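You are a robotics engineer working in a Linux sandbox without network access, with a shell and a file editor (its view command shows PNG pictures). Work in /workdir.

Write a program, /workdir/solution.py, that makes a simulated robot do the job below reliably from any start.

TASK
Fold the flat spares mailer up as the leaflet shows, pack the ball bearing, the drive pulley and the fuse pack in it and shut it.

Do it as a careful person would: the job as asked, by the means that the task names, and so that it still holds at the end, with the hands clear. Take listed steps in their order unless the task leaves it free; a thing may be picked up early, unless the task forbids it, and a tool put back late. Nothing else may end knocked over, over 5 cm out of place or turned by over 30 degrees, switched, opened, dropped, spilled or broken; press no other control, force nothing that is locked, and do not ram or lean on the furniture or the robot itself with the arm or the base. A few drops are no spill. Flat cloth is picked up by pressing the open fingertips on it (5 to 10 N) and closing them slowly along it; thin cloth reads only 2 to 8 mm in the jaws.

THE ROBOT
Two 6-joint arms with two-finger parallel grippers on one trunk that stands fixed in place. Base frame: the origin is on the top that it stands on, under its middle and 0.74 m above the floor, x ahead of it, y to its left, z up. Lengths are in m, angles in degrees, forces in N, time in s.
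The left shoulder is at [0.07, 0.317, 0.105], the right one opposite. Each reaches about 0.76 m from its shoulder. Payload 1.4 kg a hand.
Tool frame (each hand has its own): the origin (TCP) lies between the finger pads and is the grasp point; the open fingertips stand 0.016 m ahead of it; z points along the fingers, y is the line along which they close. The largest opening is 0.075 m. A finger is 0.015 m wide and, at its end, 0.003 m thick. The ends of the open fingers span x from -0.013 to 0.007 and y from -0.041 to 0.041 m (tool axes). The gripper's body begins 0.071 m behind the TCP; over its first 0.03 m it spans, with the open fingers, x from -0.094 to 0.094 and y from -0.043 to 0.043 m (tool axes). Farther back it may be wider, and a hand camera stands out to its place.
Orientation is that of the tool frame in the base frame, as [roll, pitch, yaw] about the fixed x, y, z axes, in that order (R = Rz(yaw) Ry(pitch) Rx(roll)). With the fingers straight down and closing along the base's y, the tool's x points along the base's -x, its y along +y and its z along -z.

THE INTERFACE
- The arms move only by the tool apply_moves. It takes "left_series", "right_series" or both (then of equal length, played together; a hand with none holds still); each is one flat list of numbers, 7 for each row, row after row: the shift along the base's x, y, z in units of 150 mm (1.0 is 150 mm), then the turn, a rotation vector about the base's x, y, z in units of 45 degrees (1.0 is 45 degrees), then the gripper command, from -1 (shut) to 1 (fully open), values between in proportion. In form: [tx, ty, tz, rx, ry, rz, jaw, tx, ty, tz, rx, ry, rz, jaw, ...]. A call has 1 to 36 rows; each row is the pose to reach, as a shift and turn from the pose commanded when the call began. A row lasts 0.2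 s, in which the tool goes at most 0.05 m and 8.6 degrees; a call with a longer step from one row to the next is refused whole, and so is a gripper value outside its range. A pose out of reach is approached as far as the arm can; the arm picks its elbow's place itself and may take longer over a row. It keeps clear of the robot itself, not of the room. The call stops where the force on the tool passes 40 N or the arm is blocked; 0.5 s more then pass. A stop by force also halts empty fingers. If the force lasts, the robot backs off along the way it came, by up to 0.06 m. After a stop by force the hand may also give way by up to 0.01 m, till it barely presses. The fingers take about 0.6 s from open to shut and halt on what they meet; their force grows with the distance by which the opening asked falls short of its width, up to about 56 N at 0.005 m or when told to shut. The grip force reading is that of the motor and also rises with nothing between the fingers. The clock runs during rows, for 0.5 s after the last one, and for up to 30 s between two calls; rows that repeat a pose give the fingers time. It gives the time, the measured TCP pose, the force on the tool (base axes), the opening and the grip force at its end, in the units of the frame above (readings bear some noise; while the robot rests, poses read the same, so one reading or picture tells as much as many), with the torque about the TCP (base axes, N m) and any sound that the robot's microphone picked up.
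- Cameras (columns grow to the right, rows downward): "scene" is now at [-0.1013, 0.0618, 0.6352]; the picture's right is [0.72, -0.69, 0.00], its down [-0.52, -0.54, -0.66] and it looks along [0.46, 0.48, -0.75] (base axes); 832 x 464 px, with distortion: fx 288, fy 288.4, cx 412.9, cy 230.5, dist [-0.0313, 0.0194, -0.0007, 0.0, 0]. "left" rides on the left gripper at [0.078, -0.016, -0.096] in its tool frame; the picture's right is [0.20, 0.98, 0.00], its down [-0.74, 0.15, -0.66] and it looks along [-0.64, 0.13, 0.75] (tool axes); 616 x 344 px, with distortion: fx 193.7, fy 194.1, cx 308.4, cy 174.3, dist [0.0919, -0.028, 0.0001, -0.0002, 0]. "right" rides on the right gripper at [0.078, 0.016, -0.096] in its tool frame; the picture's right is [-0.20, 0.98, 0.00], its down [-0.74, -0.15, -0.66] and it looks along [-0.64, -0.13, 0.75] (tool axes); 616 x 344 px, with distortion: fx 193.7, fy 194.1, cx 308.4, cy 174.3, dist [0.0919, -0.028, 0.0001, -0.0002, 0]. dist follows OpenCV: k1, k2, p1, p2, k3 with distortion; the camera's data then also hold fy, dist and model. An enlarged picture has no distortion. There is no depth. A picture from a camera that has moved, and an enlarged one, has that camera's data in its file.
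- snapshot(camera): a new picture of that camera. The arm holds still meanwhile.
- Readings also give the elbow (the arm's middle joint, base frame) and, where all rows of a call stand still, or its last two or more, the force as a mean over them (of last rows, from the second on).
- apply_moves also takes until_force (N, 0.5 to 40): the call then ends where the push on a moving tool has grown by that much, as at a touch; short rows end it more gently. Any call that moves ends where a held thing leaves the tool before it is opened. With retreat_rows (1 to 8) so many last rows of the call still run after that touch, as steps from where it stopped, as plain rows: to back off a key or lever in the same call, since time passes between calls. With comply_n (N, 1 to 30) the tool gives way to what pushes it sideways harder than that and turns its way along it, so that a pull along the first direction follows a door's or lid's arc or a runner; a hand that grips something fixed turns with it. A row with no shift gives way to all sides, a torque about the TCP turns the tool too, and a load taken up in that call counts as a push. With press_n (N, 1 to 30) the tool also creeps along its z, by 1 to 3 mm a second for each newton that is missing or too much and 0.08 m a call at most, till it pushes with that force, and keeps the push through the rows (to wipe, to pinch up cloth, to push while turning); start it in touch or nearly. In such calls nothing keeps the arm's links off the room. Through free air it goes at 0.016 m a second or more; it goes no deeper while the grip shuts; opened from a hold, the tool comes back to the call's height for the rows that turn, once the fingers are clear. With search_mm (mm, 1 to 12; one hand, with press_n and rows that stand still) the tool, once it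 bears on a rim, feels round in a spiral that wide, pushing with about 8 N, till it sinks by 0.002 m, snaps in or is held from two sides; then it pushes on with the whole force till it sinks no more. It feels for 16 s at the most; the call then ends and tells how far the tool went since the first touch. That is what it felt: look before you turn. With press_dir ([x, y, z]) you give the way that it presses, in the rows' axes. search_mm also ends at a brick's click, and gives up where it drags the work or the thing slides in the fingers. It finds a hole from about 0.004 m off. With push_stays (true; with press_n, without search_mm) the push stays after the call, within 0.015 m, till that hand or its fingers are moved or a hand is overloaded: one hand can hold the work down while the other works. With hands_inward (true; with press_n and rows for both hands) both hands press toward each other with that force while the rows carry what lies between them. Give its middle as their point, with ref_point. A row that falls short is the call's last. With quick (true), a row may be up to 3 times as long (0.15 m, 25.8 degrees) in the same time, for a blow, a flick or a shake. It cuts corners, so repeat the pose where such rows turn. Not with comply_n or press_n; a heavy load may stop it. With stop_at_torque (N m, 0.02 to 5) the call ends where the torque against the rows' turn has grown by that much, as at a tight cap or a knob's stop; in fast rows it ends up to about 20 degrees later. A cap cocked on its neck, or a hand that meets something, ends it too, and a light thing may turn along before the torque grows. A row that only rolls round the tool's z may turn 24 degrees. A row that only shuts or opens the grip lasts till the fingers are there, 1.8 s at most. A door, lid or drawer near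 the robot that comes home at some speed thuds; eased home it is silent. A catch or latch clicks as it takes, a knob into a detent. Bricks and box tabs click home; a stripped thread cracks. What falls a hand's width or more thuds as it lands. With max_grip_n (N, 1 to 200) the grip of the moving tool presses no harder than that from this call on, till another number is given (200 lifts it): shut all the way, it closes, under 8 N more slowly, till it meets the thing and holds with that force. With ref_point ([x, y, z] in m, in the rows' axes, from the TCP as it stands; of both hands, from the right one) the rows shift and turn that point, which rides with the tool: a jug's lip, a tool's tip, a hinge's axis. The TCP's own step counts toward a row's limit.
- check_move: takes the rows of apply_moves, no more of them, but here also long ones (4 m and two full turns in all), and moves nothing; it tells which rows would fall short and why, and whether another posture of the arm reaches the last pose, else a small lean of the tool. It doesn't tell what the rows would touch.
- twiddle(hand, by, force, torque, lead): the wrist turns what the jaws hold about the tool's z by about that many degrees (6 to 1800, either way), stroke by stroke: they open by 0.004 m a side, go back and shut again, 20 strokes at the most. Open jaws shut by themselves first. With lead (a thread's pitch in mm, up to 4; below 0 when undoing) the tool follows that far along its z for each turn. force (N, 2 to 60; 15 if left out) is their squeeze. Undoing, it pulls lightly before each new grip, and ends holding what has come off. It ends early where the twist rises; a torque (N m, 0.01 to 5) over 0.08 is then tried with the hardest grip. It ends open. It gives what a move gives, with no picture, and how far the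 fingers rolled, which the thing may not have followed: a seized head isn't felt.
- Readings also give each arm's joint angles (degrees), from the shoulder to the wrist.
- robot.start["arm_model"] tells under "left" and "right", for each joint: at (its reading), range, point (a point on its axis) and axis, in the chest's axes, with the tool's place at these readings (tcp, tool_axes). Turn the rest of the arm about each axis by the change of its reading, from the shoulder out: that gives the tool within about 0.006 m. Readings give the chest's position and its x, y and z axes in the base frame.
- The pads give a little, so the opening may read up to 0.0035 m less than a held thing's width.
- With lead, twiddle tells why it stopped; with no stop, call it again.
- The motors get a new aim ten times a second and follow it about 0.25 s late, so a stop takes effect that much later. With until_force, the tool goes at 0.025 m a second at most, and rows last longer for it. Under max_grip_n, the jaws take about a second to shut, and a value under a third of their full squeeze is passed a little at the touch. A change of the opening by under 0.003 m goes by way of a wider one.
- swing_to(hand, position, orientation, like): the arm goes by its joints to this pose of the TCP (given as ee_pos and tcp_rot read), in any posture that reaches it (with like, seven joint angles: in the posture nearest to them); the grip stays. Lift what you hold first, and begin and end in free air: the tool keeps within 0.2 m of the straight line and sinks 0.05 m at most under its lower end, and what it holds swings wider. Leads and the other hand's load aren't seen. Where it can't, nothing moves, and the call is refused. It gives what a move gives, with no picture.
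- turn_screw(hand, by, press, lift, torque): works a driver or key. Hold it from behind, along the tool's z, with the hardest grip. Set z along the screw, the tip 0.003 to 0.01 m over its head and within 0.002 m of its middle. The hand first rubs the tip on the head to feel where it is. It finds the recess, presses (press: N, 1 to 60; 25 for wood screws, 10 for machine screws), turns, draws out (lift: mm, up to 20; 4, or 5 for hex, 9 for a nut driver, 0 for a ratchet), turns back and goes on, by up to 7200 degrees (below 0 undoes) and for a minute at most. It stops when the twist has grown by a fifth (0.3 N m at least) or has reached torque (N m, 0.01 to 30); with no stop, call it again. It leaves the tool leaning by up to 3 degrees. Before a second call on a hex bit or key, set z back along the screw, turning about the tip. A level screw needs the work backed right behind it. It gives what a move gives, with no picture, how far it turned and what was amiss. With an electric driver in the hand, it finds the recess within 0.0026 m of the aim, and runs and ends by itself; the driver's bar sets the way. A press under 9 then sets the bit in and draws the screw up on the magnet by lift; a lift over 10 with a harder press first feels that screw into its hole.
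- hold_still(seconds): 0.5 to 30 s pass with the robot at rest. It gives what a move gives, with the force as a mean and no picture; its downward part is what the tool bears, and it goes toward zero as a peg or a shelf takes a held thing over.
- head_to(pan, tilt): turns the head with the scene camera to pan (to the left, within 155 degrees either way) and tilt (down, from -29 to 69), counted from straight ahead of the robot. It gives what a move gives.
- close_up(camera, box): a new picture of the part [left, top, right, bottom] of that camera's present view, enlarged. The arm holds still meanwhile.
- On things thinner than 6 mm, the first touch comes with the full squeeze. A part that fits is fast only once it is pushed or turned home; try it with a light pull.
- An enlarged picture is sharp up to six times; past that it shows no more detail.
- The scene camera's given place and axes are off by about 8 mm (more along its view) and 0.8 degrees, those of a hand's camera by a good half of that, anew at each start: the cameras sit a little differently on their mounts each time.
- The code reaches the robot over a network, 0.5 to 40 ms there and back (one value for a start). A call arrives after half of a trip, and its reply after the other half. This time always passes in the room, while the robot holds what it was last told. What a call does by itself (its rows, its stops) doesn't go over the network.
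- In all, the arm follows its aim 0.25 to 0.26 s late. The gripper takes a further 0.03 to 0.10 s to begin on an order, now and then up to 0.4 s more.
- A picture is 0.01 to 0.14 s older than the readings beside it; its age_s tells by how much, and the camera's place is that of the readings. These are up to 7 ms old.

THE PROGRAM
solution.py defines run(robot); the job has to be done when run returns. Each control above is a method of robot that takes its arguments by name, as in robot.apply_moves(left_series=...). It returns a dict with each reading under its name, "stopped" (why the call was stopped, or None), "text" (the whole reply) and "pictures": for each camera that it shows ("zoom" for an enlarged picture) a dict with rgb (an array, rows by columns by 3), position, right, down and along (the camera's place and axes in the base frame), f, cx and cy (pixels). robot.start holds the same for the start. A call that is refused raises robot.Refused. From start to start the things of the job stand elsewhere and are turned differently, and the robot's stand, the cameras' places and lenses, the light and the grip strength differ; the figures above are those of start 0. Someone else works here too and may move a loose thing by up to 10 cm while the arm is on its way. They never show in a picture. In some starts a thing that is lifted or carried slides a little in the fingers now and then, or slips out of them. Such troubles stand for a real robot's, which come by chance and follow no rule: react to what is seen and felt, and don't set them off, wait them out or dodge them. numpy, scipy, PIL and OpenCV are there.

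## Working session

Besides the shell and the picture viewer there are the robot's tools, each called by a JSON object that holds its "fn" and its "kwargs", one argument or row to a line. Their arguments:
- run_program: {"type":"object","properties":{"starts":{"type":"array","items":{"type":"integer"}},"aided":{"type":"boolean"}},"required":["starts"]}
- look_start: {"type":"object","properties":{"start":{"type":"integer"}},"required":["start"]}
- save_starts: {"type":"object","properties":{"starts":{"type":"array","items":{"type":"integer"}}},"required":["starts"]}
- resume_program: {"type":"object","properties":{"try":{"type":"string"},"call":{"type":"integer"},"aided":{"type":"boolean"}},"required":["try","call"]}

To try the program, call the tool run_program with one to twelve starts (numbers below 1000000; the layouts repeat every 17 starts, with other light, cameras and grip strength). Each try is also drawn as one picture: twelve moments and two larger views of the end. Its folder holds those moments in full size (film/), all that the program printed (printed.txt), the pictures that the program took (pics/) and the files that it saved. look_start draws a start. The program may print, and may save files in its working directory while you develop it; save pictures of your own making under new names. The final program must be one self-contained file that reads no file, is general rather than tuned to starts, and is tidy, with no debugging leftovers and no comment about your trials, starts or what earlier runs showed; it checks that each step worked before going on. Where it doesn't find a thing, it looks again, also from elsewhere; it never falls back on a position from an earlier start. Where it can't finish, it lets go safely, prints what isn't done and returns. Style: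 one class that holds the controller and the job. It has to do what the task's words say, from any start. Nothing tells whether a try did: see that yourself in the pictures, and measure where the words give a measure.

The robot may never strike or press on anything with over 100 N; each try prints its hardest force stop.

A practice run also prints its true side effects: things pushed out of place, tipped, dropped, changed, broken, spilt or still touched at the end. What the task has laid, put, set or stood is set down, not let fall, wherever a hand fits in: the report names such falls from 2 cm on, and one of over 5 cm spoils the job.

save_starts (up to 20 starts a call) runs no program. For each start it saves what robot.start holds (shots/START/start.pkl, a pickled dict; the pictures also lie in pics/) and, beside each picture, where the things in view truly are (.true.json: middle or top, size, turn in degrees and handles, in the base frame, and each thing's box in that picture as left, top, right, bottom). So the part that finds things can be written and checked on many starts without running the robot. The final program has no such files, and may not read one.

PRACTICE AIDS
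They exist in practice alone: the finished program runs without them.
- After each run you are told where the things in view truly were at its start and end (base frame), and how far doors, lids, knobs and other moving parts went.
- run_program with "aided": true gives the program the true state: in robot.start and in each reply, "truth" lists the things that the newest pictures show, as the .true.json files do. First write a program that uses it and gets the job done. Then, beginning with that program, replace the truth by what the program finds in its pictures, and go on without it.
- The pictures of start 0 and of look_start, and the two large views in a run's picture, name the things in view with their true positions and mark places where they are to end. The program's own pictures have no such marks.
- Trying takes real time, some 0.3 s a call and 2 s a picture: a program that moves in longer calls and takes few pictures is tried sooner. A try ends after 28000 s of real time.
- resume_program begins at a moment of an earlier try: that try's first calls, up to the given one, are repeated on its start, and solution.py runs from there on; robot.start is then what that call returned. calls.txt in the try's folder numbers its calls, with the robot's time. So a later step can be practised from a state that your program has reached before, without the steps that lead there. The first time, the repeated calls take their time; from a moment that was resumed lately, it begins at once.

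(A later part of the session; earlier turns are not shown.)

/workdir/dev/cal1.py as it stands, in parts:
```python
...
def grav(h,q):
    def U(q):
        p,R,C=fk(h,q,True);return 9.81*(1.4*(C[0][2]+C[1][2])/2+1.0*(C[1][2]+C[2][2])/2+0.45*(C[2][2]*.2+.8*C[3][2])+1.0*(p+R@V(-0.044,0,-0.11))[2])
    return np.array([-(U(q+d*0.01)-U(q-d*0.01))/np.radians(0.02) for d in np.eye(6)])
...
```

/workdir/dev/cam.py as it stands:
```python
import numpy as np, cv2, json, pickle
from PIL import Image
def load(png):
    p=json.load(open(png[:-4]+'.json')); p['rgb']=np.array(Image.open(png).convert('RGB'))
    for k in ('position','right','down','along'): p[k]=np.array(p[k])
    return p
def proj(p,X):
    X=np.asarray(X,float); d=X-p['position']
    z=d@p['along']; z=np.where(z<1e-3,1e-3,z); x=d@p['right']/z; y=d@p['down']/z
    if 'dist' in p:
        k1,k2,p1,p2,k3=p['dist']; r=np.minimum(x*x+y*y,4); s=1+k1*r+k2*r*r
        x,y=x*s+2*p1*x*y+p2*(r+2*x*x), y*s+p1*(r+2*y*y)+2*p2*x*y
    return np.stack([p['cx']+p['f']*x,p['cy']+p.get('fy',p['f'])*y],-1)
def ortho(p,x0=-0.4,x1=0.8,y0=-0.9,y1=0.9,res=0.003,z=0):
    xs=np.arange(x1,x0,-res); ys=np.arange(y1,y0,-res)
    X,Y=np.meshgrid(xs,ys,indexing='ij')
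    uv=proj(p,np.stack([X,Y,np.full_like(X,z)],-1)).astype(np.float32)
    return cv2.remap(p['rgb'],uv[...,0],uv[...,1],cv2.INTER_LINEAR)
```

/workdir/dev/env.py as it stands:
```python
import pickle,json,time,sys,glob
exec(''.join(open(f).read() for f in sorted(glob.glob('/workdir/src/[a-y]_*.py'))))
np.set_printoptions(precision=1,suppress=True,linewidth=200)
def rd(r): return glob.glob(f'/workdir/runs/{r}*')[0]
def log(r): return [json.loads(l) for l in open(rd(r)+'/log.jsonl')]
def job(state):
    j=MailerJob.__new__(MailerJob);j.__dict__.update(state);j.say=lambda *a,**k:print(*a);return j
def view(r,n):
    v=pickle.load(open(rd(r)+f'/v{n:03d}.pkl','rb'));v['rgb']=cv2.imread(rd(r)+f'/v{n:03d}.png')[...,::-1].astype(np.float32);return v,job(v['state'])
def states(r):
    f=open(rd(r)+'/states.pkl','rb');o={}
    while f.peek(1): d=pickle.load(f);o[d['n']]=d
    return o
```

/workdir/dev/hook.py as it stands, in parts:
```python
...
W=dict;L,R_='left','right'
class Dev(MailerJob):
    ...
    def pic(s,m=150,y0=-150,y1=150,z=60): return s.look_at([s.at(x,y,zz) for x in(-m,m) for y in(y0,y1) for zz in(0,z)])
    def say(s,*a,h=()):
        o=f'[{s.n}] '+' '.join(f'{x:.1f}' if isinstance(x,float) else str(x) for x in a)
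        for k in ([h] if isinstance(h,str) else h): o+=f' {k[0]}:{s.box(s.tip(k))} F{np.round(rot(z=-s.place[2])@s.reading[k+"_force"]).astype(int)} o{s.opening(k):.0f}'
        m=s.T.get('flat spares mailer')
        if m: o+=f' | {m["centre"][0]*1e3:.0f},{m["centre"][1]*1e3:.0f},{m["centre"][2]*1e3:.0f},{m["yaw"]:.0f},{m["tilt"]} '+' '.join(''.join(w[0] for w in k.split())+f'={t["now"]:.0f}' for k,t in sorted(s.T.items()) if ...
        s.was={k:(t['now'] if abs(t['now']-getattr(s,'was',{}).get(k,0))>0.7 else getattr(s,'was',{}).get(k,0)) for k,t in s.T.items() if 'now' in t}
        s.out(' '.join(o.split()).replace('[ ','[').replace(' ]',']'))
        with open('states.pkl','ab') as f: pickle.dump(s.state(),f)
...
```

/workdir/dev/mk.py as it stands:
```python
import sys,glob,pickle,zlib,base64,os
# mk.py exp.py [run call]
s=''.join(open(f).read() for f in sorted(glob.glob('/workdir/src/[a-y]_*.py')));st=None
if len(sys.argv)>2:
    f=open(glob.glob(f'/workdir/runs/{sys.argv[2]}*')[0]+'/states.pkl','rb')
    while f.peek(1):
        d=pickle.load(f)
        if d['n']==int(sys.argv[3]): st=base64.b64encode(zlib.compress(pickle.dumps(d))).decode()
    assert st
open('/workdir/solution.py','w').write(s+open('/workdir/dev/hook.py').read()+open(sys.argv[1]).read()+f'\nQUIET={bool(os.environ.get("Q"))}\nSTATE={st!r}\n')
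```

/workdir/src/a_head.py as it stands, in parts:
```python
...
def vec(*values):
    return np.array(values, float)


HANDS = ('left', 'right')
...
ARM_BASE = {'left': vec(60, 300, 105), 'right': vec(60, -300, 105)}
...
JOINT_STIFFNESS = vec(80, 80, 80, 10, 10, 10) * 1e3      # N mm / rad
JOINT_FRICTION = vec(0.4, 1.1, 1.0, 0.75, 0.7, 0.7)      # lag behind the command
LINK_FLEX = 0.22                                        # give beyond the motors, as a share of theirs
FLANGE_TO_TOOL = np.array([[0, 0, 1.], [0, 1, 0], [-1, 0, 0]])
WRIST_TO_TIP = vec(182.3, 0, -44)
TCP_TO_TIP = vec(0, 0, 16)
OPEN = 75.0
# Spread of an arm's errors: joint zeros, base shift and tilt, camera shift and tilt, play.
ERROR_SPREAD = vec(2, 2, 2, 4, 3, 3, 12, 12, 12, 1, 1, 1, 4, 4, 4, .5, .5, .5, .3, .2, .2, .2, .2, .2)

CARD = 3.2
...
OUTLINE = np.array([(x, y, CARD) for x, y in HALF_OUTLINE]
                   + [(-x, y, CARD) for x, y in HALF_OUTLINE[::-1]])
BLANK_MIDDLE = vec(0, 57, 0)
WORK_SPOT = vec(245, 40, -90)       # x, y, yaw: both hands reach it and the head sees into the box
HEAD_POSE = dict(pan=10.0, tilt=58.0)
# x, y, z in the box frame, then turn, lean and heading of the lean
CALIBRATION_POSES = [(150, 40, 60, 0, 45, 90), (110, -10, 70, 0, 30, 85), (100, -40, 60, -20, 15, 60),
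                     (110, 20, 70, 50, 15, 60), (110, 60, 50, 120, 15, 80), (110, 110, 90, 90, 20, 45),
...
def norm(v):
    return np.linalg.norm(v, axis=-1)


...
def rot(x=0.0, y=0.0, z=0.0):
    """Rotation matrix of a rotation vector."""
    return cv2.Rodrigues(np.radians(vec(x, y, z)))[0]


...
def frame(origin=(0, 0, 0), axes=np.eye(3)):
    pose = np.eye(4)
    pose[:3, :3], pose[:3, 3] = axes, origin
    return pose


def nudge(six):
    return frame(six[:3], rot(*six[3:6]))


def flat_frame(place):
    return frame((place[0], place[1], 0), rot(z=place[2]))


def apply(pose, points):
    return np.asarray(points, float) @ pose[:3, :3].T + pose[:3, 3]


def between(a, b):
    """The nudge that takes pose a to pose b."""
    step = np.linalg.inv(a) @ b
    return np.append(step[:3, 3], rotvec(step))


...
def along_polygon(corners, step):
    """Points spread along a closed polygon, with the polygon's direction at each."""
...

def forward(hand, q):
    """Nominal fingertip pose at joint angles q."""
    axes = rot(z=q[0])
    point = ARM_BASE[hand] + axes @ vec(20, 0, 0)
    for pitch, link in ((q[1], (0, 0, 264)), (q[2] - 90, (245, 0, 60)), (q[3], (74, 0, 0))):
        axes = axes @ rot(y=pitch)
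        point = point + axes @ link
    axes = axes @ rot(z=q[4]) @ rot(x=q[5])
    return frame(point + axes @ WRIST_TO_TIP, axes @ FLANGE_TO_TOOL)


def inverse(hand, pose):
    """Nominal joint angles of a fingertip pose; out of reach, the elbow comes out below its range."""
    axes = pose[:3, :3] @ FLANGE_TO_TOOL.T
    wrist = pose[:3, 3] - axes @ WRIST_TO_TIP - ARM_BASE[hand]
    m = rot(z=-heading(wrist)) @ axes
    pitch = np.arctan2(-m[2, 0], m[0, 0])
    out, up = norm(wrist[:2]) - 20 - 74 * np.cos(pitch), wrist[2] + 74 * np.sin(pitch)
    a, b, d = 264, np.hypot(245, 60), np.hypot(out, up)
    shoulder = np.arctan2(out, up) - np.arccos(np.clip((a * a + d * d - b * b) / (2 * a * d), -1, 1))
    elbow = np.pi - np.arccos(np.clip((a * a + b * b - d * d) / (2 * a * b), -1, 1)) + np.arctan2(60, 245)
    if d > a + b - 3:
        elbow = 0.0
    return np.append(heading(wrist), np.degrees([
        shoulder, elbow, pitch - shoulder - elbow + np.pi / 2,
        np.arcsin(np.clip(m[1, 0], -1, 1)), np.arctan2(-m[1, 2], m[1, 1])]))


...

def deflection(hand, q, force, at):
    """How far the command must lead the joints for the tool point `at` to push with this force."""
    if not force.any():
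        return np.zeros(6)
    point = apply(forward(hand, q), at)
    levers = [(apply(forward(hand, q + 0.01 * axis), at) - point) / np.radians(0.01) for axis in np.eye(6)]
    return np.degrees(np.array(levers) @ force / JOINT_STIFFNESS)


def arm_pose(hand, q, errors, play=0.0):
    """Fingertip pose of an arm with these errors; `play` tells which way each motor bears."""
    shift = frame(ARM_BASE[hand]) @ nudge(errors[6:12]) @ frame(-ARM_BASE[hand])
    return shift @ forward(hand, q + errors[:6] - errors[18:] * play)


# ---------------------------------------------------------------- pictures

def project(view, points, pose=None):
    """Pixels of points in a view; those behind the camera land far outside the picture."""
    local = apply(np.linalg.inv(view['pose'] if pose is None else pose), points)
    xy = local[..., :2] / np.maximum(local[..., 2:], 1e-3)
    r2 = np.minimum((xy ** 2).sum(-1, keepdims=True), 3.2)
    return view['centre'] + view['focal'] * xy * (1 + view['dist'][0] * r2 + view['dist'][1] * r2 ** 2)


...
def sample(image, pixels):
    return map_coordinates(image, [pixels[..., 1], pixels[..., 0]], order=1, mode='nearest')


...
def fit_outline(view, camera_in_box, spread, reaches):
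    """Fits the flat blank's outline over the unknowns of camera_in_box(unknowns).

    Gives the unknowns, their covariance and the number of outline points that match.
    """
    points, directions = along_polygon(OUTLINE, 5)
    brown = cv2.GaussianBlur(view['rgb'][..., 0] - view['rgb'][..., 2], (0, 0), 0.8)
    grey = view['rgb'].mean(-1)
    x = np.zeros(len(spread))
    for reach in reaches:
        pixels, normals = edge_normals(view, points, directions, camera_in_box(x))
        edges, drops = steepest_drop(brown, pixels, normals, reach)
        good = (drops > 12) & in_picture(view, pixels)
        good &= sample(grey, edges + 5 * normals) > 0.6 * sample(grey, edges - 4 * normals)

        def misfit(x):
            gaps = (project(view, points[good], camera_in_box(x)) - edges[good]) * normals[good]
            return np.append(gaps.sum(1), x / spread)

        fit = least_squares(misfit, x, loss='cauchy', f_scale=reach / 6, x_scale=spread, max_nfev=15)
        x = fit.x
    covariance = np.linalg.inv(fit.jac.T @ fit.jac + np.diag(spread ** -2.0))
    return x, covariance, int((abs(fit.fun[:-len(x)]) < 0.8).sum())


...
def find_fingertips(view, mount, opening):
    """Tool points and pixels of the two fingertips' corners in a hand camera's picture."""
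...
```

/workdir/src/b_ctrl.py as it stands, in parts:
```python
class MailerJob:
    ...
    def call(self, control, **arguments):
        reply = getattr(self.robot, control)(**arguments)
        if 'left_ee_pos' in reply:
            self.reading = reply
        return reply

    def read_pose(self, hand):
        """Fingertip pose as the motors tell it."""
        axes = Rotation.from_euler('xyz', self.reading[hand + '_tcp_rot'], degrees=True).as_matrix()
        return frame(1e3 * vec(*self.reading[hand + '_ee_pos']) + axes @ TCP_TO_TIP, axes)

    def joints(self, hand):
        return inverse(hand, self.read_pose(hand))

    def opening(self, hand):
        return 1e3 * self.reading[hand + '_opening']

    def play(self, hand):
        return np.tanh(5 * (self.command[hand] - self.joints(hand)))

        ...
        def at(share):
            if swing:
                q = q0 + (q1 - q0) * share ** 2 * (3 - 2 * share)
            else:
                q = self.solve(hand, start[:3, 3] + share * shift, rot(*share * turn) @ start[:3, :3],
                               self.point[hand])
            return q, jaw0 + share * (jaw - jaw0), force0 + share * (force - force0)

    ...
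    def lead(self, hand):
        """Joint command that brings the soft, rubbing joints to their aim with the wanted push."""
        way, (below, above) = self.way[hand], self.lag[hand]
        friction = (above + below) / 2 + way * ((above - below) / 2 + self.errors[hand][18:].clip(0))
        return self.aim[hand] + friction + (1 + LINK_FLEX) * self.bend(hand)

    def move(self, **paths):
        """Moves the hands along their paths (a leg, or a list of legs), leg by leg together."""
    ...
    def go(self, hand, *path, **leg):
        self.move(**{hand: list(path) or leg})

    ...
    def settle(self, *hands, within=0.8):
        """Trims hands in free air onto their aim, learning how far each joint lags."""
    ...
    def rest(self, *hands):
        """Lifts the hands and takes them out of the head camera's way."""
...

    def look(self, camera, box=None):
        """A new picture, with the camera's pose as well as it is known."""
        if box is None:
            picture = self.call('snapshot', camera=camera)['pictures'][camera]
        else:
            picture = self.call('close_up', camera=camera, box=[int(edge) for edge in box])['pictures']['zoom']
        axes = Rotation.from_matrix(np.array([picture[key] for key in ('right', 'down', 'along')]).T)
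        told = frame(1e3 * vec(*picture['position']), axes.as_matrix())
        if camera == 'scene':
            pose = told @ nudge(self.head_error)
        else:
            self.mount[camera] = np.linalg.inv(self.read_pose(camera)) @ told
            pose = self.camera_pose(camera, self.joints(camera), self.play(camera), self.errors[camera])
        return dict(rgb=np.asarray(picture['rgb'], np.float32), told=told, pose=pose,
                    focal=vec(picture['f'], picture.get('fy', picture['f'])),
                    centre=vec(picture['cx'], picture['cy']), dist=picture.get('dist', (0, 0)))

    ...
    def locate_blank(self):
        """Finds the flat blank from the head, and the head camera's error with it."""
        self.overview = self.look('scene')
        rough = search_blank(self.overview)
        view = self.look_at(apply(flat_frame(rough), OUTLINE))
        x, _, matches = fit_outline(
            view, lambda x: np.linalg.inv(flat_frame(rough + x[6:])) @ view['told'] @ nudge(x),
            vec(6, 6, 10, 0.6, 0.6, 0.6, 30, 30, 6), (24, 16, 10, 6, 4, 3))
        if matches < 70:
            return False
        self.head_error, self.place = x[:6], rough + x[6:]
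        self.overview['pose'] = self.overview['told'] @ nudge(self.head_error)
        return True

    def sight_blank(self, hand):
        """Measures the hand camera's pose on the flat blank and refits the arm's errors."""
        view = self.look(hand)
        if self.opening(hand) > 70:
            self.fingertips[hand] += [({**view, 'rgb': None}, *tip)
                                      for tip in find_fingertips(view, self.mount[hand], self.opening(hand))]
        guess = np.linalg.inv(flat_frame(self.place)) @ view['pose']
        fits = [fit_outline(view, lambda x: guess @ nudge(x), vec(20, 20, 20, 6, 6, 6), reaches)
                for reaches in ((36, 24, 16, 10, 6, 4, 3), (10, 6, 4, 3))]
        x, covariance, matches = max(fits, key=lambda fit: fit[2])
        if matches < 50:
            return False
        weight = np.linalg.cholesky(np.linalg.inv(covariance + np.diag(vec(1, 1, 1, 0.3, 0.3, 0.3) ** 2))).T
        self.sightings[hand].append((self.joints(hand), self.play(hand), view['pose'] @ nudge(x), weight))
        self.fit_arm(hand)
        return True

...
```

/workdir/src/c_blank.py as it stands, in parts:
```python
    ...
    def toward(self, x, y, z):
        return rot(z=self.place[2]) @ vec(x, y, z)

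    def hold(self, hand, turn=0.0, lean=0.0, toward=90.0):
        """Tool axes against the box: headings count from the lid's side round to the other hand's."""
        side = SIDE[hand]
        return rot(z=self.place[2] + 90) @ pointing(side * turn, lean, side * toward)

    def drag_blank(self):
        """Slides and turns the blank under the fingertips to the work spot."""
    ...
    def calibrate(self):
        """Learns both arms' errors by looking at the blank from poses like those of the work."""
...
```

View /workdir/view/a.png

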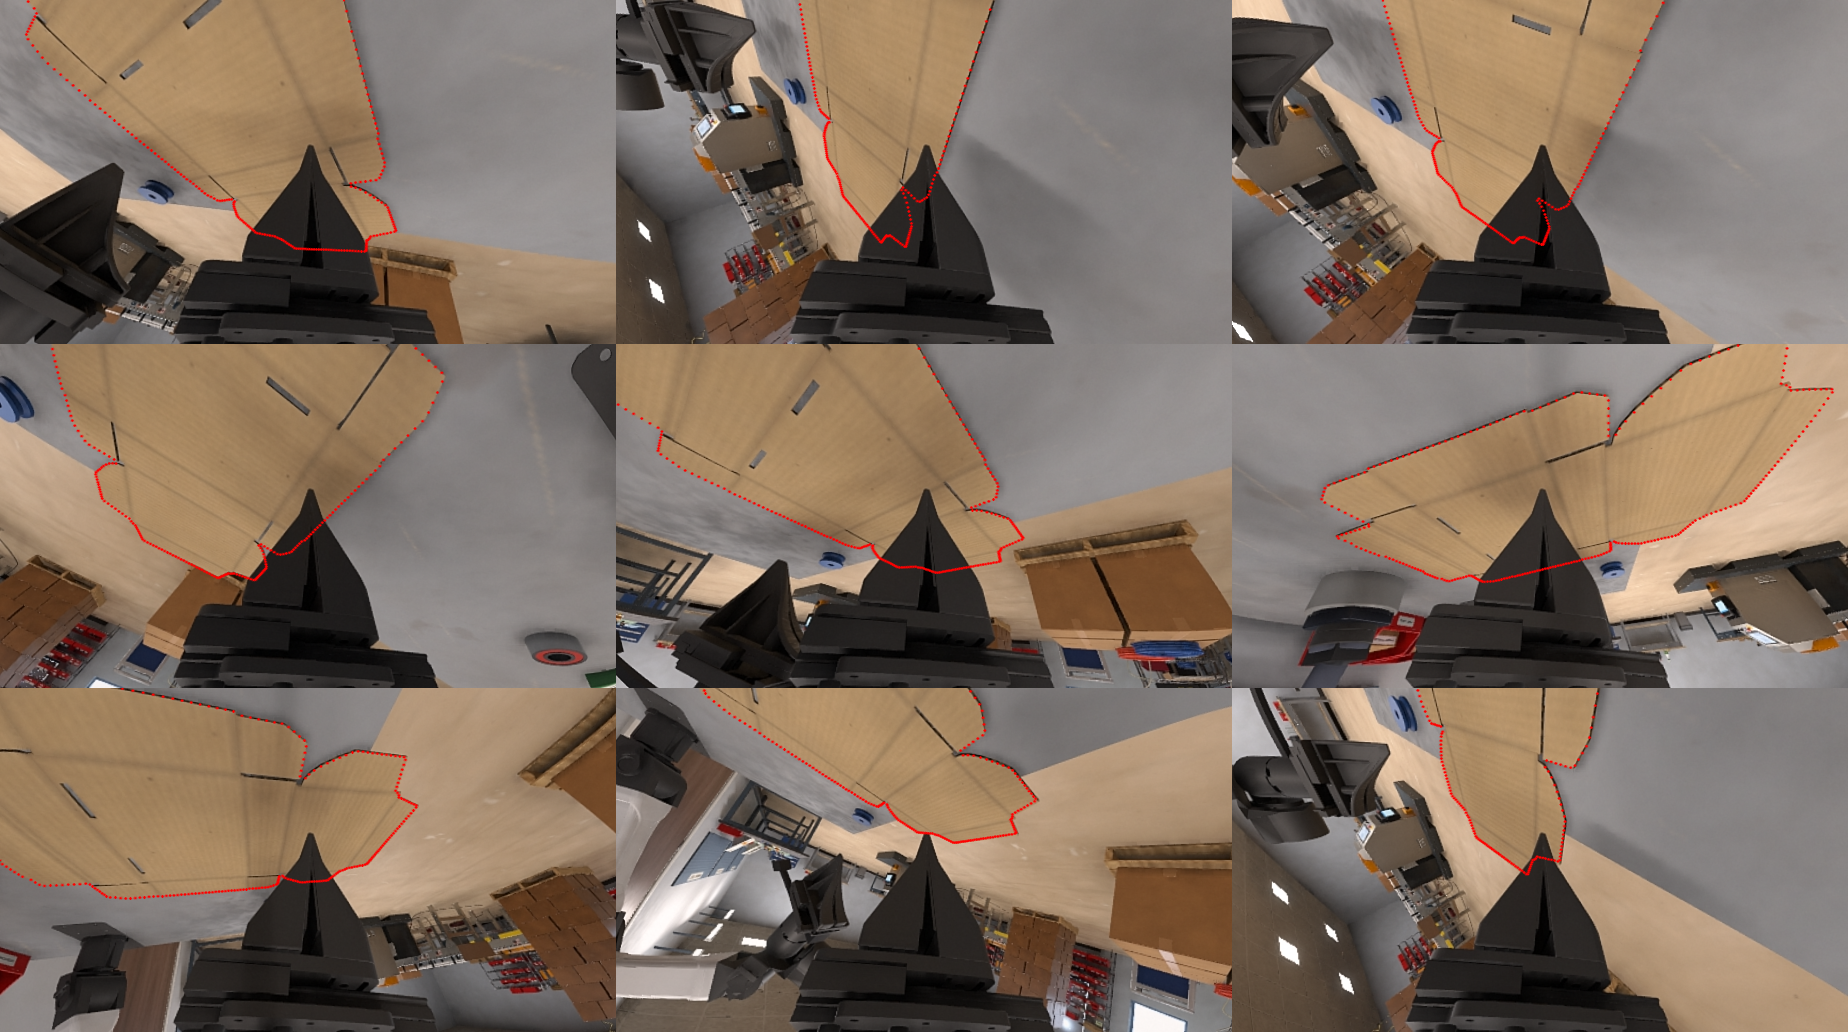

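```bash
cd /workdir && python3 - <<'E'
p='/workdir/src/a_head.py';s=open(p).read()
s=s.replace("BLANK_MIDDLE =","""CUTOUTS = [np.array([(side * x, y, CARD) for x, y in ((x0, y0), (x0, y1), (x1, y1), (x1, y0))][::side])
           for x0, x1, y0, y1 in ((32, 69, -65.2, -60.9), (93.2, 95.3, -117, -69), (91.6, 95.3, 69, 117))
           for side in (1, -1)]
BLANK_MIDDLE =""",1)
s=s.replace("""    points, directions = along_polygon(OUTLINE, 5)
""","""    points, directions = map(np.vstack, zip(*[along_polygon(cut, 4) for cut in [OUTLINE, *CUTOUTS]]))
""")
s=s.replace("""        good &= sample(grey, edges + 5 * normals) > 0.6 * sample(grey, edges - 4 * normals)
""","""        good &= sample(grey, edges + 5 * normals) > 0.5 * sample(grey, edges - 4 * normals)
        spacing = norm(project(view, points + directions, camera_in_box(x)) - pixels)
        normals *= np.sqrt(spacing.clip(0, 1))[:, None]
""")
s=s.replace("covariance = np.linalg.inv(fit.jac.T @ fit.jac","covariance = np.linalg.inv(3 * fit.jac.T @ fit.jac").replace("np.append(gaps.sum(1), x / spread)","np.append(gaps.sum(1), 0.3 * x / spread)")
open(p,'w').write(s)
E
cat > dev/cal3.py <<'E'
from env import *
import cam,os
def mkview(p):
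    told=frame(1e3*p['position'],Rotation.from_matrix(np.array([p[k] for k in('right','down','along')]).T).as_matrix())
    return dict(rgb=p['rgb'].astype(np.float32),told=told,pose=told,focal=vec(p['f'],p.get('fy',p['f'])),centre=vec(p['cx'],p['cy']),dist=p.get('dist',(0,0)))
TP=json.load(open('dev/true_poses.json'))
if not os.path.exists('dev/cal3.pkl'):
  D={}
  for s in (11,4,10):
    place=vec(*TP[s])*(1e3,1e3,1);L=[json.loads(l) for l in open(f'runs/005_start{s}/cmd.jsonl')]
    for h,n0 in (('left',11),('right',54)):
        D[s,h]=[]
        for i,f in enumerate(sorted(glob.glob(f'runs/005_start{s}/pics/*{h}.png'))[1:]):
            v=mkview(cam.load(f));l=[l for l in L if l['n']==n0+3*i][0];j=job({'reading':l['r']});q=j.joints(h)
            qc=inverse(h,frame(1e3*vec(*l[h][0]),Rotation.from_rotvec(l[h][1]).as_matrix())@frame(TCP_TO_TIP));mount=np.linalg.inv(j.read_pose(h))@v['told']
            g=np.linalg.inv(flat_frame(place))@v['pose'];x,c,m=fit_outline(v,lambda x:g@nudge(x),vec(20,20,20,6,6,6),(36,24,16,10,6,4,3))
            tips=[({**v,'rgb':None},*t) for t in find_fingertips(v,mount,j.opening(h))] if j.opening(h)>70 else []
            D[s,h].append((q,qc-q,v['pose']@nudge(x),c,m,mount,tips,f,g@nudge(x)))
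  pickle.dump(D,open('dev/cal3.pkl','wb'))
D=pickle.load(open('dev/cal3.pkl','rb'))
if __name__=='__main__':
  from cal1 import grav
  np.set_printoptions(precision=2)
  for (s,h),d in D.items():
    d=[a for a in d if a[4]>70];G=[grav(h,a[0]) for a in d];mount=d[0][5];tips=sum([a[6] for a in d],[])[:6]
    Wt=[np.linalg.cholesky(np.linalg.inv(a[3]+np.diag(vec(.5,.5,.5,.15,.15,.15)**2))).T for a in d]
    for mode in ('none','play','grav','flex','gain','len'):
        def arm(a,g,e):
            pl=np.tanh(5*a[1]);qm=np.mean([a[0] for a in d],0)
            if mode=='none':pl=pl*0
            if mode=='grav':pl[1:5]=np.tanh(g*30)[1:5]
            if mode=='flex':pl[1:5]=-g[1:5]*vec(1,1,5,5)
            if mode=='gain':pl[1:]=(a[0]-qm)[1:]/10
            if mode=='len':
                return arm_pose(h,a[0],e,pl*vec(1,0,0,0,0,1))@frame(e[19:22]*20)
            return arm_pose(h,a[0],e,pl)
        def res(e):
            M=mount@nudge(e[12:18])
            return np.concatenate([w@between(a[2],arm(a,g,e)@M) for a,g,w in zip(d,G,Wt)]+[project(v,c,M)-p for v,c,p in tips]+[e/ERROR_SPREAD])
        r=least_squares(res,np.zeros(24),loss='soft_l1',f_scale=2,x_scale=ERROR_SPREAD,max_nfev=20);e=r.x
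        E=np.array([(a[2]@np.linalg.inv(mount@nudge(e[12:18]))-arm(a,g,e))[:3,3] for a,g in zip(d,G)])
        print(s,h,len(d),mode,'%.0f'%r.cost,np.median(abs(E),0)*1.48,e[18:] if mode!='none' else e[:12])
E
python3 dev/cal3.py
```

```text
11 left 14 none 72 [1.28 0.77 1.04] [ 0.24  0.49  0.55 -0.62 -0.49 -2.43 -0.31 -1.16  0.29  0.43 -1.13  0.06]
11 left 14 play 48 [1.01 0.67 0.67] [0.18 0.09 0.06 0.07 0.09 0.02]
11 left 14 grav 55 [0.69 0.98 0.85] [ 0.2  -0.01  0.   -0.01 -0.08  0.02]
11 left 14 flex 49 [0.72 0.83 0.95] [0.18 0.03 0.01 0.1  0.23 0.  ]
11 left 14 gain 50 [0.55 0.8  0.93] [ 0.17  0.    0.05  0.12  0.14 -0.  ]
11 left 14 len 51 [0.65 0.57 0.81] [ 0.19 -0.   -0.03 -0.15  0.    0.01]
11 right 14 none 72 [1.34 1.15 0.56] [ 0.1   0.04  0.54 -0.31 -1.12 -2.59  1.16  3.7  -1.58 -0.05 -0.44  0.02]
11 right 14 play 46 [0.57 1.   0.64] [ 0.23 -0.07 -0.03  0.02  0.2  -0.03]
11 right 14 grav 50 [0.67 0.85 0.62] [ 0.21 -0.   -0.    0.   -0.18 -0.03]
11 right 14 flex 48 [0.6  0.71 0.63] [ 0.2   0.07  0.03  0.05  0.38 -0.03]
11 right 14 gain 46 [0.49 0.74 0.49] [ 0.19 -0.1   0.01  0.06  0.25 -0.01]
11 right 14 len 54 [0.67 0.84 0.65] [ 0.23  0.02  0.   -0.11  0.   -0.03]
4 left 14 none 66 [0.53 1.04 0.91] [-0.25  0.76  0.19  4.18  0.82  0.81 16.37 -2.39 -5.29  0.24 -1.52 -0.06]
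4 left 14 play 45 [0.5  0.54 0.82] [0.19 0.06 0.01 0.16 0.09 0.03]
4 left 14 grav 55 [0.47 0.75 0.95] [ 0.19 -0.01  0.   -0.01 -0.09  0.04]
4 left 14 flex 50 [0.51 0.82 0.95] [0.19 0.   0.02 0.1  0.22 0.02]
4 left 14 gain 48 [0.53 0.77 0.97] [ 0.2   0.03  0.03  0.15  0.14 -0.  ]
4 left 14 len 52 [0.42 0.83 0.96] [ 0.19 -0.01  0.   -0.14  0.    0.03]
4 right 14 none 88 [1.7  0.97 1.18] [-0.04  1.09 -0.08 -0.56 -0.34 -1.37 -3.68 -0.28 -1.92  0.35 -0.97 -0.01]
4 right 14 play 53 [0.81 0.73 0.62] [ 0.21  0.05 -0.02 -0.04  0.17  0.12]
4 right 14 grav 60 [0.81 0.81 1.21] [ 0.21 -0.01  0.    0.   -0.09  0.13]
4 right 14 flex 54 [0.87 0.43 1.04] [ 0.22 -0.01 -0.21  0.18  0.19  0.14]
4 right 14 gain 59 [1.02 0.39 1.22] [0.21 0.   0.01 0.09 0.16 0.02]
4 right 14 len 55 [0.75 0.33 1.24] [ 0.22 -0.03  0.01 -0.23  0.    0.12]
10 left 14 none 74 [1.04 1.79 0.7 ] [ 0.26  0.65  0.36 -0.16 -0.7  -1.14 -0.95  2.75 -1.26 -0.34 -1.1   0.06]
10 left 14 play 42 [0.79 0.71 0.51] [ 0.3  -0.01  0.02  0.05  0.14  0.08]
10 left 14 grav 43 [0.86 0.5  0.5 ] [ 0.28 -0.01 -0.01  0.   -0.17  0.08]
10 left 14 flex 42 [0.94 0.66 0.49] [0.25 0.03 0.06 0.02 0.3  0.08]
10 left 14 gain 39 [0.91 0.83 0.43] [ 0.24 -0.05 -0.02  0.02  0.16  0.02]
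10 left 14 len 44 [0.71 0.79 0.52] [ 0.26 -0.01 -0.   -0.13  0.    0.07]
10 right 14 none 484 [1.63 1.44 1.06] [ 0.01  0.49  0.05  1.69  0.11  1.01  5.71  1.09 -1.39 -0.59 -1.26  0.  ]
10 right 14 play 461 [0.87 0.83 0.6 ] [0.17 0.07 0.05 0.09 0.16 0.05]
10 right 14 grav 464 [0.52 0.84 1.02] [ 0.18 -0.01  0.   -0.   -0.18  0.05]
10 right 14 flex 462 [0.75 0.81 1.18] [ 0.18  0.04 -0.27  0.09  0.35  0.07]
10 right 14 gain 458 [1.25 0.73 1.07] [ 0.16 -0.12  0.03  0.14  0.22  0.  ]
10 right 14 len 464 [0.94 0.65 1.11] [ 0.18 -0.    0.02 -0.22  0.    0.07]
```

```bash
cd /workdir && python3 - <<'E'
p='/workdir/src/a_head.py';s=open(p).read()
a=s.index('def forward(');b=s.index('def inverse(')
s=s[:a]+'''def arm_chain(hand, q):
    """A point on each joint's axis, the axes, and the nominal fingertip pose at joint angles q."""
    point, axes, pivots, spindles = ARM_BASE[hand], np.eye(3), [], []
    for angle, (spindle, link) in zip(q - (0, 0, 90, 0, 0, 0), LINKS):
        pivots.append(point)
        spindles.append(axes[:, spindle])
        axes = axes @ rot(*angle * np.eye(3)[spindle])
        point = point + axes @ link
    return np.array(pivots), np.array(spindles), frame(point, axes @ FLANGE_TO_TOOL)


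def forward(hand, q):
    return arm_chain(hand, q)[2]


'''+s[b:]
a=s.index('def deflection(');b=s.index('# ---------------------------------------------------------------- pictures')
s=s[:a]+'''def deflection(hand, q, force, at):
    """How far the motors give under a force at the tool point `at`."""
    pivots, spindles, pose = arm_chain(hand, q)
    return np.degrees(np.cross(spindles, apply(pose, at) - pivots) @ force / JOINT_STIFFNESS)


def sag(hand, q):
    """How far the links bend, unseen by the motors, under the hand's weight."""
    return LINK_FLEX * deflection(hand, q, HAND_WEIGHT, HAND_CENTRE)


def base_shift(hand, errors):
    return frame(ARM_BASE[hand]) @ nudge(errors[6:12]) @ frame(-ARM_BASE[hand])


def arm_pose(hand, q, errors, play=0.0):
    """Fingertip pose of an arm with these errors; `play` tells which way each motor bears."""
    return base_shift(hand, errors) @ forward(hand, q + errors[:6] + sag(hand, q) - JOINT_PLAY * play)


'''+s[b:]
s=s.replace("TCP_TO_TIP =","""LINKS = [(2, (20, 0, 0)), (1, (0, 0, 264)), (1, (245, 0, 60)), (1, (74, 0, 0)), (2, (0, 0, 0)), (0, WRIST_TO_TIP)]
HAND_WEIGHT, HAND_CENTRE = vec(0, 0, -10), vec(-44, 0, -110)
TCP_TO_TIP =""",1).replace("LINK_FLEX = 0.22","JOINT_PLAY = vec(0.21, 0.03, 0.02, 0.07, 0.12, 0.05)\nLINK_FLEX = 0.22").replace(", .3, .2, .2, .2, .2, .2)",")").replace("camera shift and tilt, play.","camera shift and tilt.")
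open(p,'w').write(s)
p='/workdir/src/b_ctrl.py';s=open(p).read()
s=s.replace("self.errors[hand][18:].clip(0)","JOINT_PLAY")
s=s.replace("""        shift = frame(ARM_BASE[hand]) @ nudge(errors[6:12]) @ frame(-ARM_BASE[hand])
        return inverse(hand, np.linalg.inv(shift) @ frame(position - axes @ point, axes)) - errors[:6]
""","""        q = inverse(hand, np.linalg.inv(base_shift(hand, errors)) @ frame(position - axes @ point, axes))
        return q - errors[:6] - sag(hand, q - errors[:6])
""")
open(p,'w').write(s)
E
cat > dev/cal4.py <<'E'
from cal3 import *
import env
np.set_printoptions(precision=2)
K=[];
for (s,h),d in D.items():
    d=[a for a in d if a[4]>100];K.append((h,d,d[0][5],sum([a[6] for a in d],[])[:2],[np.linalg.cholesky(np.linalg.inv(a[3]+np.diag(vec(.5,.5,.5,.15,.15,.15)**2))).T for a in d],[sag(h,a[0]) for a in d]))
def one(k,e,g):
    h,d,mount,tips,Wt,S=k;M=mount@nudge(e[12:18]);B=base_shift(h,e)
    return np.concatenate([w@between(a[2],B@forward(h,a[0]+e[:6]+sg*g[6:12]-g[:6]*np.tanh(5*a[1]))@frame(g[12:15])@M) for a,sg,w in zip(d,S,Wt)]+[project(v,c,M)-p for v,c,p in tips]+[e/ERROR_SPREAD])
def res(x): return np.concatenate([one(k,x[15+18*i:33+18*i],x[:15]) for i,k in enumerate(K)]+[x[:15]/np.repeat([1,1,5,5,3],3)])
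n=[len(one(k,np.zeros(18),np.zeros(15))) for k in K];S=np.zeros((sum(n)+15,123),bool);S[:,:15]=1
for i in range(6):S[sum(n[:i]):sum(n[:i+1]),15+18*i:33+18*i]=1
r=least_squares(res,np.zeros(123),loss='soft_l1',f_scale=2,jac_sparsity=S,x_scale='jac',max_nfev=60);print(r.cost,r.x[:15]);print(r.x[15:].reshape(6,-1))
E
time python3 dev/cal4.py
```

```text
667.6982235077728 [ 0.2   0.07  0.02  0.05  0.11  0.04  0.    0.97 -1.91  0.39  0.33  0.   -0.3   0.19 -1.76]
[[  0.37   0.25   0.46  -0.14  -0.36  -2.5   -2.4   -1.15  -2.78   0.29  -0.99   0.12   1.53   2.68   4.01  -0.35   0.5    0.3 ]
 [  0.19  -0.41   1.2   -0.08  -0.97  -2.73   1.83   3.61  -4.37   0.2   -0.74   0.06  -1.07  -5.26  -6.19  -0.31   0.13   0.21]
 [ -0.03   0.16   0.26   5.03   0.72   0.97  16.17  -3.3  -10.63   0.29  -1.55  -0.     1.51   1.94   4.74  -0.03  -0.26  -0.31]
 [  0.    -0.24   0.93  -0.52  -0.16  -1.42  -2.75   0.67  -5.42   0.08  -1.01  -0.    -0.33   4.84  10.18  -0.3    0.2    0.07]
 [  0.44  -0.05   1.07   0.    -0.84  -0.98  -1.02   1.8   -3.51  -0.16  -1.06   0.12   0.53   2.53  -2.9   -0.56   0.4    0.05]
 [ -0.    -0.1    0.51   2.04   0.02   0.93   5.78   1.8   -5.42  -0.35  -1.26  -0.     2.03  -2.06  -1.32  -0.33   0.21   0.02]]
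real	0m50.709s
user	0m50.435s
sys	0m0.088s
```

```bash
cd /workdir && python3 - <<'E'
import re
p='/workdir/src/a_head.py';s=open(p).read()
s=s.replace("LINK_FLEX = 0.22","LINK_FLEX = 0.08")
a=s.index('CALIBRATION_POSES =');b=s.index('\n\n',a)
s=s[:a]+'''CALIBRATION_POSES = [(120, 0, 70, 50, 15, 60), (100, -50, 70, -15, 10, 60), (120, -20, 80, 0, 35, 90),
                     (150, 50, 70, 25, 50, 90), (140, 60, 120, 60, 40, 80), (130, 110, 100, 90, 20, 45),
                     (120, 170, 90, 120, 25, 70), (120, 50, 50, 125, 15, 80)]'''+s[b:]
open(p,'w').write(s)
p='/workdir/src/b_ctrl.py';s=open(p).read()
s=s.replace("        if matches < 50:\n","        self.note('sight', hand, x, matches)  # DEV\n        if matches < 80:\n").replace("vec(1, 1, 1, 0.3, 0.3, 0.3) ** 2","vec(0.7, 0.7, 0.7, 0.2, 0.2, 0.2) ** 2").replace("matches < 70","matches < 100")
open(p,'w').write(s)
p='/workdir/dev/hook.py';s=open(p).read()
s=s.replace("    def look(s","""    def note(s,*a):
        with open('say.txt','a') as f: f.write(f'  ({s.n}) '+' '.join(' '.join(f'{x:.1f}' if isinstance(x,float) else str(x) for x in a).split())+'\\n')
    def look(s""",1)
open(p,'w').write(s)
E
sed -i 's/j.say=lambda/j.say=j.note=lambda/' dev/env.py
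cat > dev/x.py <<'E'
def main(s):
    s.rest();s.call('head_to',**HEAD_POSE);s.drag_blank();s.calibrate()
    for h in HANDS:
        e=np.array([apply(seen@np.linalg.inv(s.mount[h]@nudge(s.errors[h][12:18])),(0,0,0))-arm_pose(h,q,s.errors[h],pl)[:3,3] for q,pl,seen,w in s.sightings[h]]);s.say(len(e),np.sqrt((e**2).mean(0)))
    s.rest();s.say("rest")
    h='right';o='left'
    s.move(left=W(to=s.at(-40,30,15),axes=s.hold(o,20,15),swing=True),right=W(to=s.at(145,0,15),axes=s.hold(h,0,40),point=(0,-39,0),jaw=75,swing=True));s.settle(h,o);s.say('hover',h=HANDS)
    s.go(o,W(to=s.at(-40,30,3),speed=25),W(force=(0,0,-18)))
    for z in (6,4,2,0,-2,-4): s.go(h,to=s.at(145,0,z),speed=20);s.say(z,h=h)
    s.say(h=o);s.look(h);s.pic()
E
python3 dev/mk.py dev/x.py
```

```text
(no output)
```

{"fn": "run_program", "kwargs": {
  "starts": [4],
  "aided": true
}}

```text
start 4: the program ran to its end; ended at 130 s after 95 calls; force stops 0; side effects: kit box is still touched; picture: runs/020_start4/film.png
truly, at the start (base frame, m): flat spares mailer middle [0.258, 0.089, 0.002], turned -12.0 degrees; ball bearing middle [0.223, 0.487, 0.009], turned 112.0 degrees; flat spares mailer inside top [0.258, 0.09, 0.003], turned -12.0 degrees; drive pulley middle [0.384, -0.153, 0.009], turned -179.0 degrees; fuse pack middle [0.193, 0.609, 0.009], turned 1.0 degrees; flat spares mailer right lid wing middle [0.398, 0.248, 0.002], turned to 0.0 degrees (shut 90.0, open 0.0); flat spares mailer lid flap middle [0.312, 0.348, 0.002], turned to 0.0 degrees (shut 90.0, open 0.0); flat spares mailer lid middle [0.295, 0.266, 0.002], turned to -0.0 degrees (shut 90.0, open 0.0); flat spares mailer right back ear middle [0.39, 0.156, 0.002], turned to 0.0 degrees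 (shut 90.0, open 0.0); flat spares mailer back wall middle [0.277, 0.18, 0.002], turned to -0.0 degrees (shut 90.0, open 0.0); flat spares mailer left lid wing middle [0.193, 0.29, 0.002], turned to 0.0 degrees (shut 90.0, open 0.0); flat spares mailer right side middle [0.371, 0.065, 0.002], turned to 0.0 degrees (shut 90.0, open 0.0); flat spares mailer left back ear middle [0.164, 0.203, 0.002], turned to 0.0 degrees (shut 90.0, open 0.0); flat spares mailer right front ear middle [0.352, -0.028, 0.002], turned to -0.0 degrees (shut 90.0, open 0.0); flat spares mailer inner wall middle [0.228, -0.056, 0.002], turned to 0.0 degrees (shut 90.0, open 0.0); flat spares mailer left side middle [0.145, 0.112, 0.002], turned to 0.0 degrees (shut 90.0, open 0.0)
truly, at the end (base frame, m): flat spares mailer middle [0.264, 0.04, 0.002], turned -87.0 degrees; ball bearing middle [0.223, 0.487, 0.009], turned 112.0 degrees; flat spares mailer inside top [0.265, 0.04, 0.003], turned -87.0 degrees; drive pulley middle [0.39, -0.168, 0.009], turned -171.0 degrees; fuse pack middle [0.193, 0.609, 0.009], turned 1.0 degrees; flat spares mailer right side middle [0.27, -0.075, 0.002], turned to 0.0 degrees (shut 90.0, open 0.0); flat spares mailer left side middle [0.257, 0.156, 0.002], turned to 0.1 degrees (shut 90.0, open 0.0); flat spares mailer back wall middle [0.357, 0.045, 0.002], turned to 0.1 degrees (shut 90.0, open 0.0); flat spares mailer left back ear middle [0.35, 0.161, 0.002], turned to 0.2 degrees (shut 90.0, open 0.0); flat spares mailer right back ear middle [0.363, -0.07, 0.002], turned to 0.3 degrees (shut 90.0, open 0.0); flat spares mailer right front ear middle [0.176, -0.081, 0.002], turned to 0.2 degrees (shut 90.0, open 0.0); flat spares mailer front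 wall middle [0.171, 0.035, 0.002], turned to 0.1 degrees (shut 90.0, open 0.0); flat spares mailer left front ear middle [0.162, 0.15, 0.002], turned to 0.2 degrees (shut 90.0, open 0.0); flat spares mailer wall top middle [0.143, 0.033, 0.002], turned to -0.1 degrees (shut 90.0, open 0.0); flat spares mailer lid middle [0.445, 0.05, 0.002], turned to -0.0 degrees (shut 90.0, open 0.0); flat spares mailer left lid wing middle [0.442, 0.155, 0.002], turned to 0.4 degrees (shut 90.0, open 0.0)
truly, parts that move: flat spares mailer right lid wing turns from 90 (shut) to 0 (open) degrees: 0 at the start, 0 to 0.2 on the way, 0.2 at the end; flat spares mailer lid flap turns from 90 (shut) to 0 (open) degrees: 0 at the start, 0 to 0.1 on the way, 0.1 at the end; flat spares mailer lid turns from 90 (shut) to 0 (open) degrees: -0 at the start, -0.1 to -0 on the way, -0 at the end; flat spares mailer right back ear turns from 90 (shut) to 0 (open) degrees: 0 at the start, 0 to 0.3 on the way, 0.3 at the end; flat spares mailer back wall turns from 90 (shut) to 0 (open) degrees: -0 at the start, -0 to 0.1 on the way, 0.1 at the end; flat spares mailer left lid wing turns from 90 (shut) to 0 (open) degrees: 0 at the start, 0 to 0.4 on the way, 0.4 at the end; flat spares mailer right side turns from 90 (shut) to 0 (open) degrees: 0 at the start, 0 to 0.2 on the way, 0 at the end; flat spares mailer left back ear turns from 90 (shut) to 0 (open) degrees: 0 at the start, 0 to 0.2 on the way, 0.2 at the end
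[6] drag [30.3 -102.9 0.] -78.3 | 258,89,2,-12,0
[14] drag [2. -18.2 0.] -76.8 | 283,1,2,-13,0
[25] drag [-0.5 -26.2 0.] -66.4 | 274,14,2,-24,0
[36] drag [-7.4 -7.9 0.] -26.4 | 266,30,2,-64,0
[46] drag [-4.9 -1.9 0.] -9.7 | 267,35,2,-80,0
[57] drag [-1. -2. 0.] -3.3 | 264,40,2,-87,0
[81] 8 [1.3 0.6 1.2] | 264,40,2,-87,0
[81] 8 [1.7 1.1 1.4] | 264,40,2,-87,0
[82] rest | 264,40,2,-87,0
[86] hover l:[-41. 29.7 13.6] F[3 6 0] o0 r:[146. -0.4 14.5] F[0 7 0] o75 | 264,40,2,-87,0
[88] 6 r:[145.5 0.8 6.6] F[1 0 3] o75 | 264,40,2,-87,0
[89] 4 r:[145.3 0.5 3.6] F[1 1 3] o75 | 264,40,2,-87,0
[90] 2 r:[145.2 0.6 1.9] F[2 1 3] o75 | 264,40,2,-87,0
[91] 0 r:[145. 0.8 1.] F[3 2 5] o75 | 264,40,2,-87,0
[92] -2 r:[145.1 0.8 0.8] F[4 1 7] o75 | 264,40,2,-87,0
[93] -4 r:[145.1 0.8 0.7] F[3 0 10] o75 | 264,40,2,-87,0
[93] l:[-38.8 28.6 4.7] F[-2 1 22] o0 | 264,40,2,-87,0
[95] end t= 129.7 | 264,40,2,-87,0
```

```bash
cd /workdir && cat > dev/x.py <<'E'
def main(s):
    h='right'
    s.go(h,to=s.at(139,0,0),speed=15);s.say('in',h=h)
    s.go(h,force=s.toward(-4,0,0));s.say('4',h=h)
    s.go(h,force=s.toward(-8,0,0));s.say('8',h=h)
    for a in (3,8,14,20,28,36,45):
        r=vec(np.cos(np.radians(a)),0,np.sin(np.radians(a)));t=vec(-r[2],0,r[0])
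        s.go(h,to=s.at(*(vec(91.5,0,1)+48.5*r)),force=s.toward(*(-8*r+2.5*t)),speed=25);s.say(a,h=h)
    s.go(h,force=(0,0,0));s.say(h=h)
    s.go(h,to=s.at(150,0,20));s.say(h=h)
E
python3 dev/mk.py dev/x.py 020 91
```

```text
(no output)
```

{"fn": "resume_program", "kwargs": {
  "try": "020_start4",
  "call": 91,
  "aided": true
}}

```text
start 4: the program ran to its end; ended at 140 s after 12 calls; force stops 0; side effects: kit box is still touched; picture: runs/021_start4/film.png
truly, at the start (base frame, m): flat spares mailer middle [0.258, 0.089, 0.002], turned -12.0 degrees; ball bearing middle [0.223, 0.487, 0.009], turned 112.0 degrees; flat spares mailer inside top [0.258, 0.09, 0.003], turned -12.0 degrees; drive pulley middle [0.384, -0.153, 0.009], turned -179.0 degrees; fuse pack middle [0.193, 0.609, 0.009], turned 1.0 degrees; flat spares mailer right lid wing middle [0.398, 0.248, 0.002], turned to 0.0 degrees (shut 90.0, open 0.0); flat spares mailer lid flap middle [0.312, 0.348, 0.002], turned to 0.0 degrees (shut 90.0, open 0.0); flat spares mailer lid middle [0.295, 0.266, 0.002], turned to -0.0 degrees (shut 90.0, open 0.0); flat spares mailer right back ear middle [0.39, 0.156, 0.002], turned to 0.0 degrees (shut 90.0, open 0.0); flat spares mailer back wall middle [0.277, 0.18, 0.002], turned to -0.0 degrees (shut 90.0, open 0.0); flat spares mailer left lid wing middle [0.193, 0.29, 0.002], turned to 0.0 degrees (shut 90.0, open 0.0); flat spares mailer right side middle [0.371, 0.065, 0.002], turned to 0.0 degrees (shut 90.0, open 0.0); flat spares mailer left back ear middle [0.164, 0.203, 0.002], turned to 0.0 degrees (shut 90.0, open 0.0); flat spares mailer right front ear middle [0.352, -0.028, 0.002], turned to -0.0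 degrees (shut 90.0, open 0.0); flat spares mailer inner wall middle [0.228, -0.056, 0.002], turned to 0.0 degrees (shut 90.0, open 0.0); flat spares mailer left side middle [0.145, 0.112, 0.002], turned to 0.0 degrees (shut 90.0, open 0.0)
truly, at the end (base frame, m): flat spares mailer middle [0.264, 0.04, 0.002], turned -87.0 degrees; ball bearing middle [0.223, 0.487, 0.009], turned 112.0 degrees; flat spares mailer inside top [0.265, 0.04, 0.003], turned -87.0 degrees; fuse pack middle [0.193, 0.609, 0.009], turned 1.0 degrees; flat spares mailer right side middle [0.27, -0.075, 0.002], turned to 0.0 degrees (shut 90.0, open 0.0); flat spares mailer left side middle [0.257, 0.156, 0.002], turned to 0.1 degrees (shut 90.0, open 0.0); flat spares mailer back wall middle [0.357, 0.046, 0.002], turned to 0.1 degrees (shut 90.0, open 0.0); flat spares mailer left back ear middle [0.35, 0.161, 0.002], turned to 0.2 degrees (shut 90.0, open 0.0); flat spares mailer right front ear middle [0.175, -0.08, 0.002], turned to 0.2 degrees (shut 90.0, open 0.0); flat spares mailer right back ear middle [0.363, -0.07, 0.002], turned to 0.3 degrees (shut 90.0, open 0.0); flat spares mailer front wall middle [0.17, 0.035, 0.002], turned to 0.1 degrees (shut 90.0, open 0.0); flat spares mailer left front ear middle [0.162, 0.15, 0.002], turned to 0.2 degrees (shut 90.0, open 0.0); flat spares mailer wall top middle [0.143, 0.033, 0.002], turned to -0.1 degrees (shut 90.0, open 0.0); flat spares mailer lid middle [0.445, 0.051, 0.002], turned to -0.0 degrees (shut 90.0, open 0.0); flat spares mailer left lid wing middle [0.442, 0.156, 0.002], turned to 0.4 degrees (shut 90.0, open 0.0); flat spares mailer inner wall middle [0.116, 0.032, 0.002], turned to 0.1 degrees (shut 90.0,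 open 0.0)
truly, parts that move: flat spares mailer right lid wing turns from 90 (shut) to 0 (open) degrees: 0 at the start, 0 to 0.2 on the way, 0.2 at the end; flat spares mailer lid flap turns from 90 (shut) to 0 (open) degrees: 0 at the start, 0 to 0.1 on the way, 0.1 at the end; flat spares mailer lid turns from 90 (shut) to 0 (open) degrees: -0 at the start, -0.1 to -0 on the way, -0 at the end; flat spares mailer right back ear turns from 90 (shut) to 0 (open) degrees: 0 at the start, 0 to 0.3 on the way, 0.3 at the end; flat spares mailer back wall turns from 90 (shut) to 0 (open) degrees: -0 at the start, -0 to 0.1 on the way, 0.1 at the end; flat spares mailer left lid wing turns from 90 (shut) to 0 (open) degrees: 0 at the start, 0 to 0.4 on the way, 0.4 at the end; flat spares mailer right side turns from 90 (shut) to 0 (open) degrees: 0 at the start, 0 to 0.2 on the way, 0 at the end; flat spares mailer left back ear turns from 90 (shut) to 0 (open) degrees: 0 at the start, 0 to 0.2 on the way, 0.2 at the end
[92] in r:[143.7 1. 1.2] F[4 -5 -1] o75 | 264,40,2,-87,0
[93] 4 r:[140.5 3.1 0.6] F[7 -7 3] o75 | 264,40,2,-87,0
[94] 8 r:[140.7 2.6 0.4] F[11 -2 3] o75 | 264,40,2,-87,0
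[95] 3 r:[141.3 3.3 1.2] F[6 -1 -6] o75 | 264,40,2,-87,0
[96] 8 r:[119. 4.8 20.5] F[1 1 -3] o75 | 264,40,2,-87,0
[97] 14 r:[113.2 6.9 26.6] F[1 1 -4] o75 | 264,40,2,-87,0
[98] 20 r:[111.5 3.4 30.9] F[1 1 -4] o75 | 264,40,2,-87,0
[99] 28 r:[109.1 3.6 33.6] F[2 -1 -4] o75 | 264,40,2,-87,0
[100] 36 r:[108.5 2.7 36.4] F[1 1 -5] o75 | 264,40,2,-87,0
[101] 45 r:[106.6 4.4 39.9] F[1 1 -3] o75 | 264,40,2,-87,0
[102] r:[118.7 -3.2 35.7] F[-1 0 -3] o75 | 264,40,2,-87,0
[103] r:[148.9 -2.9 18.9] F[-1 0 3] o75 | 264,40,2,-87,0
[103] end t= 139.8 | 264,40,2,-87,0
```

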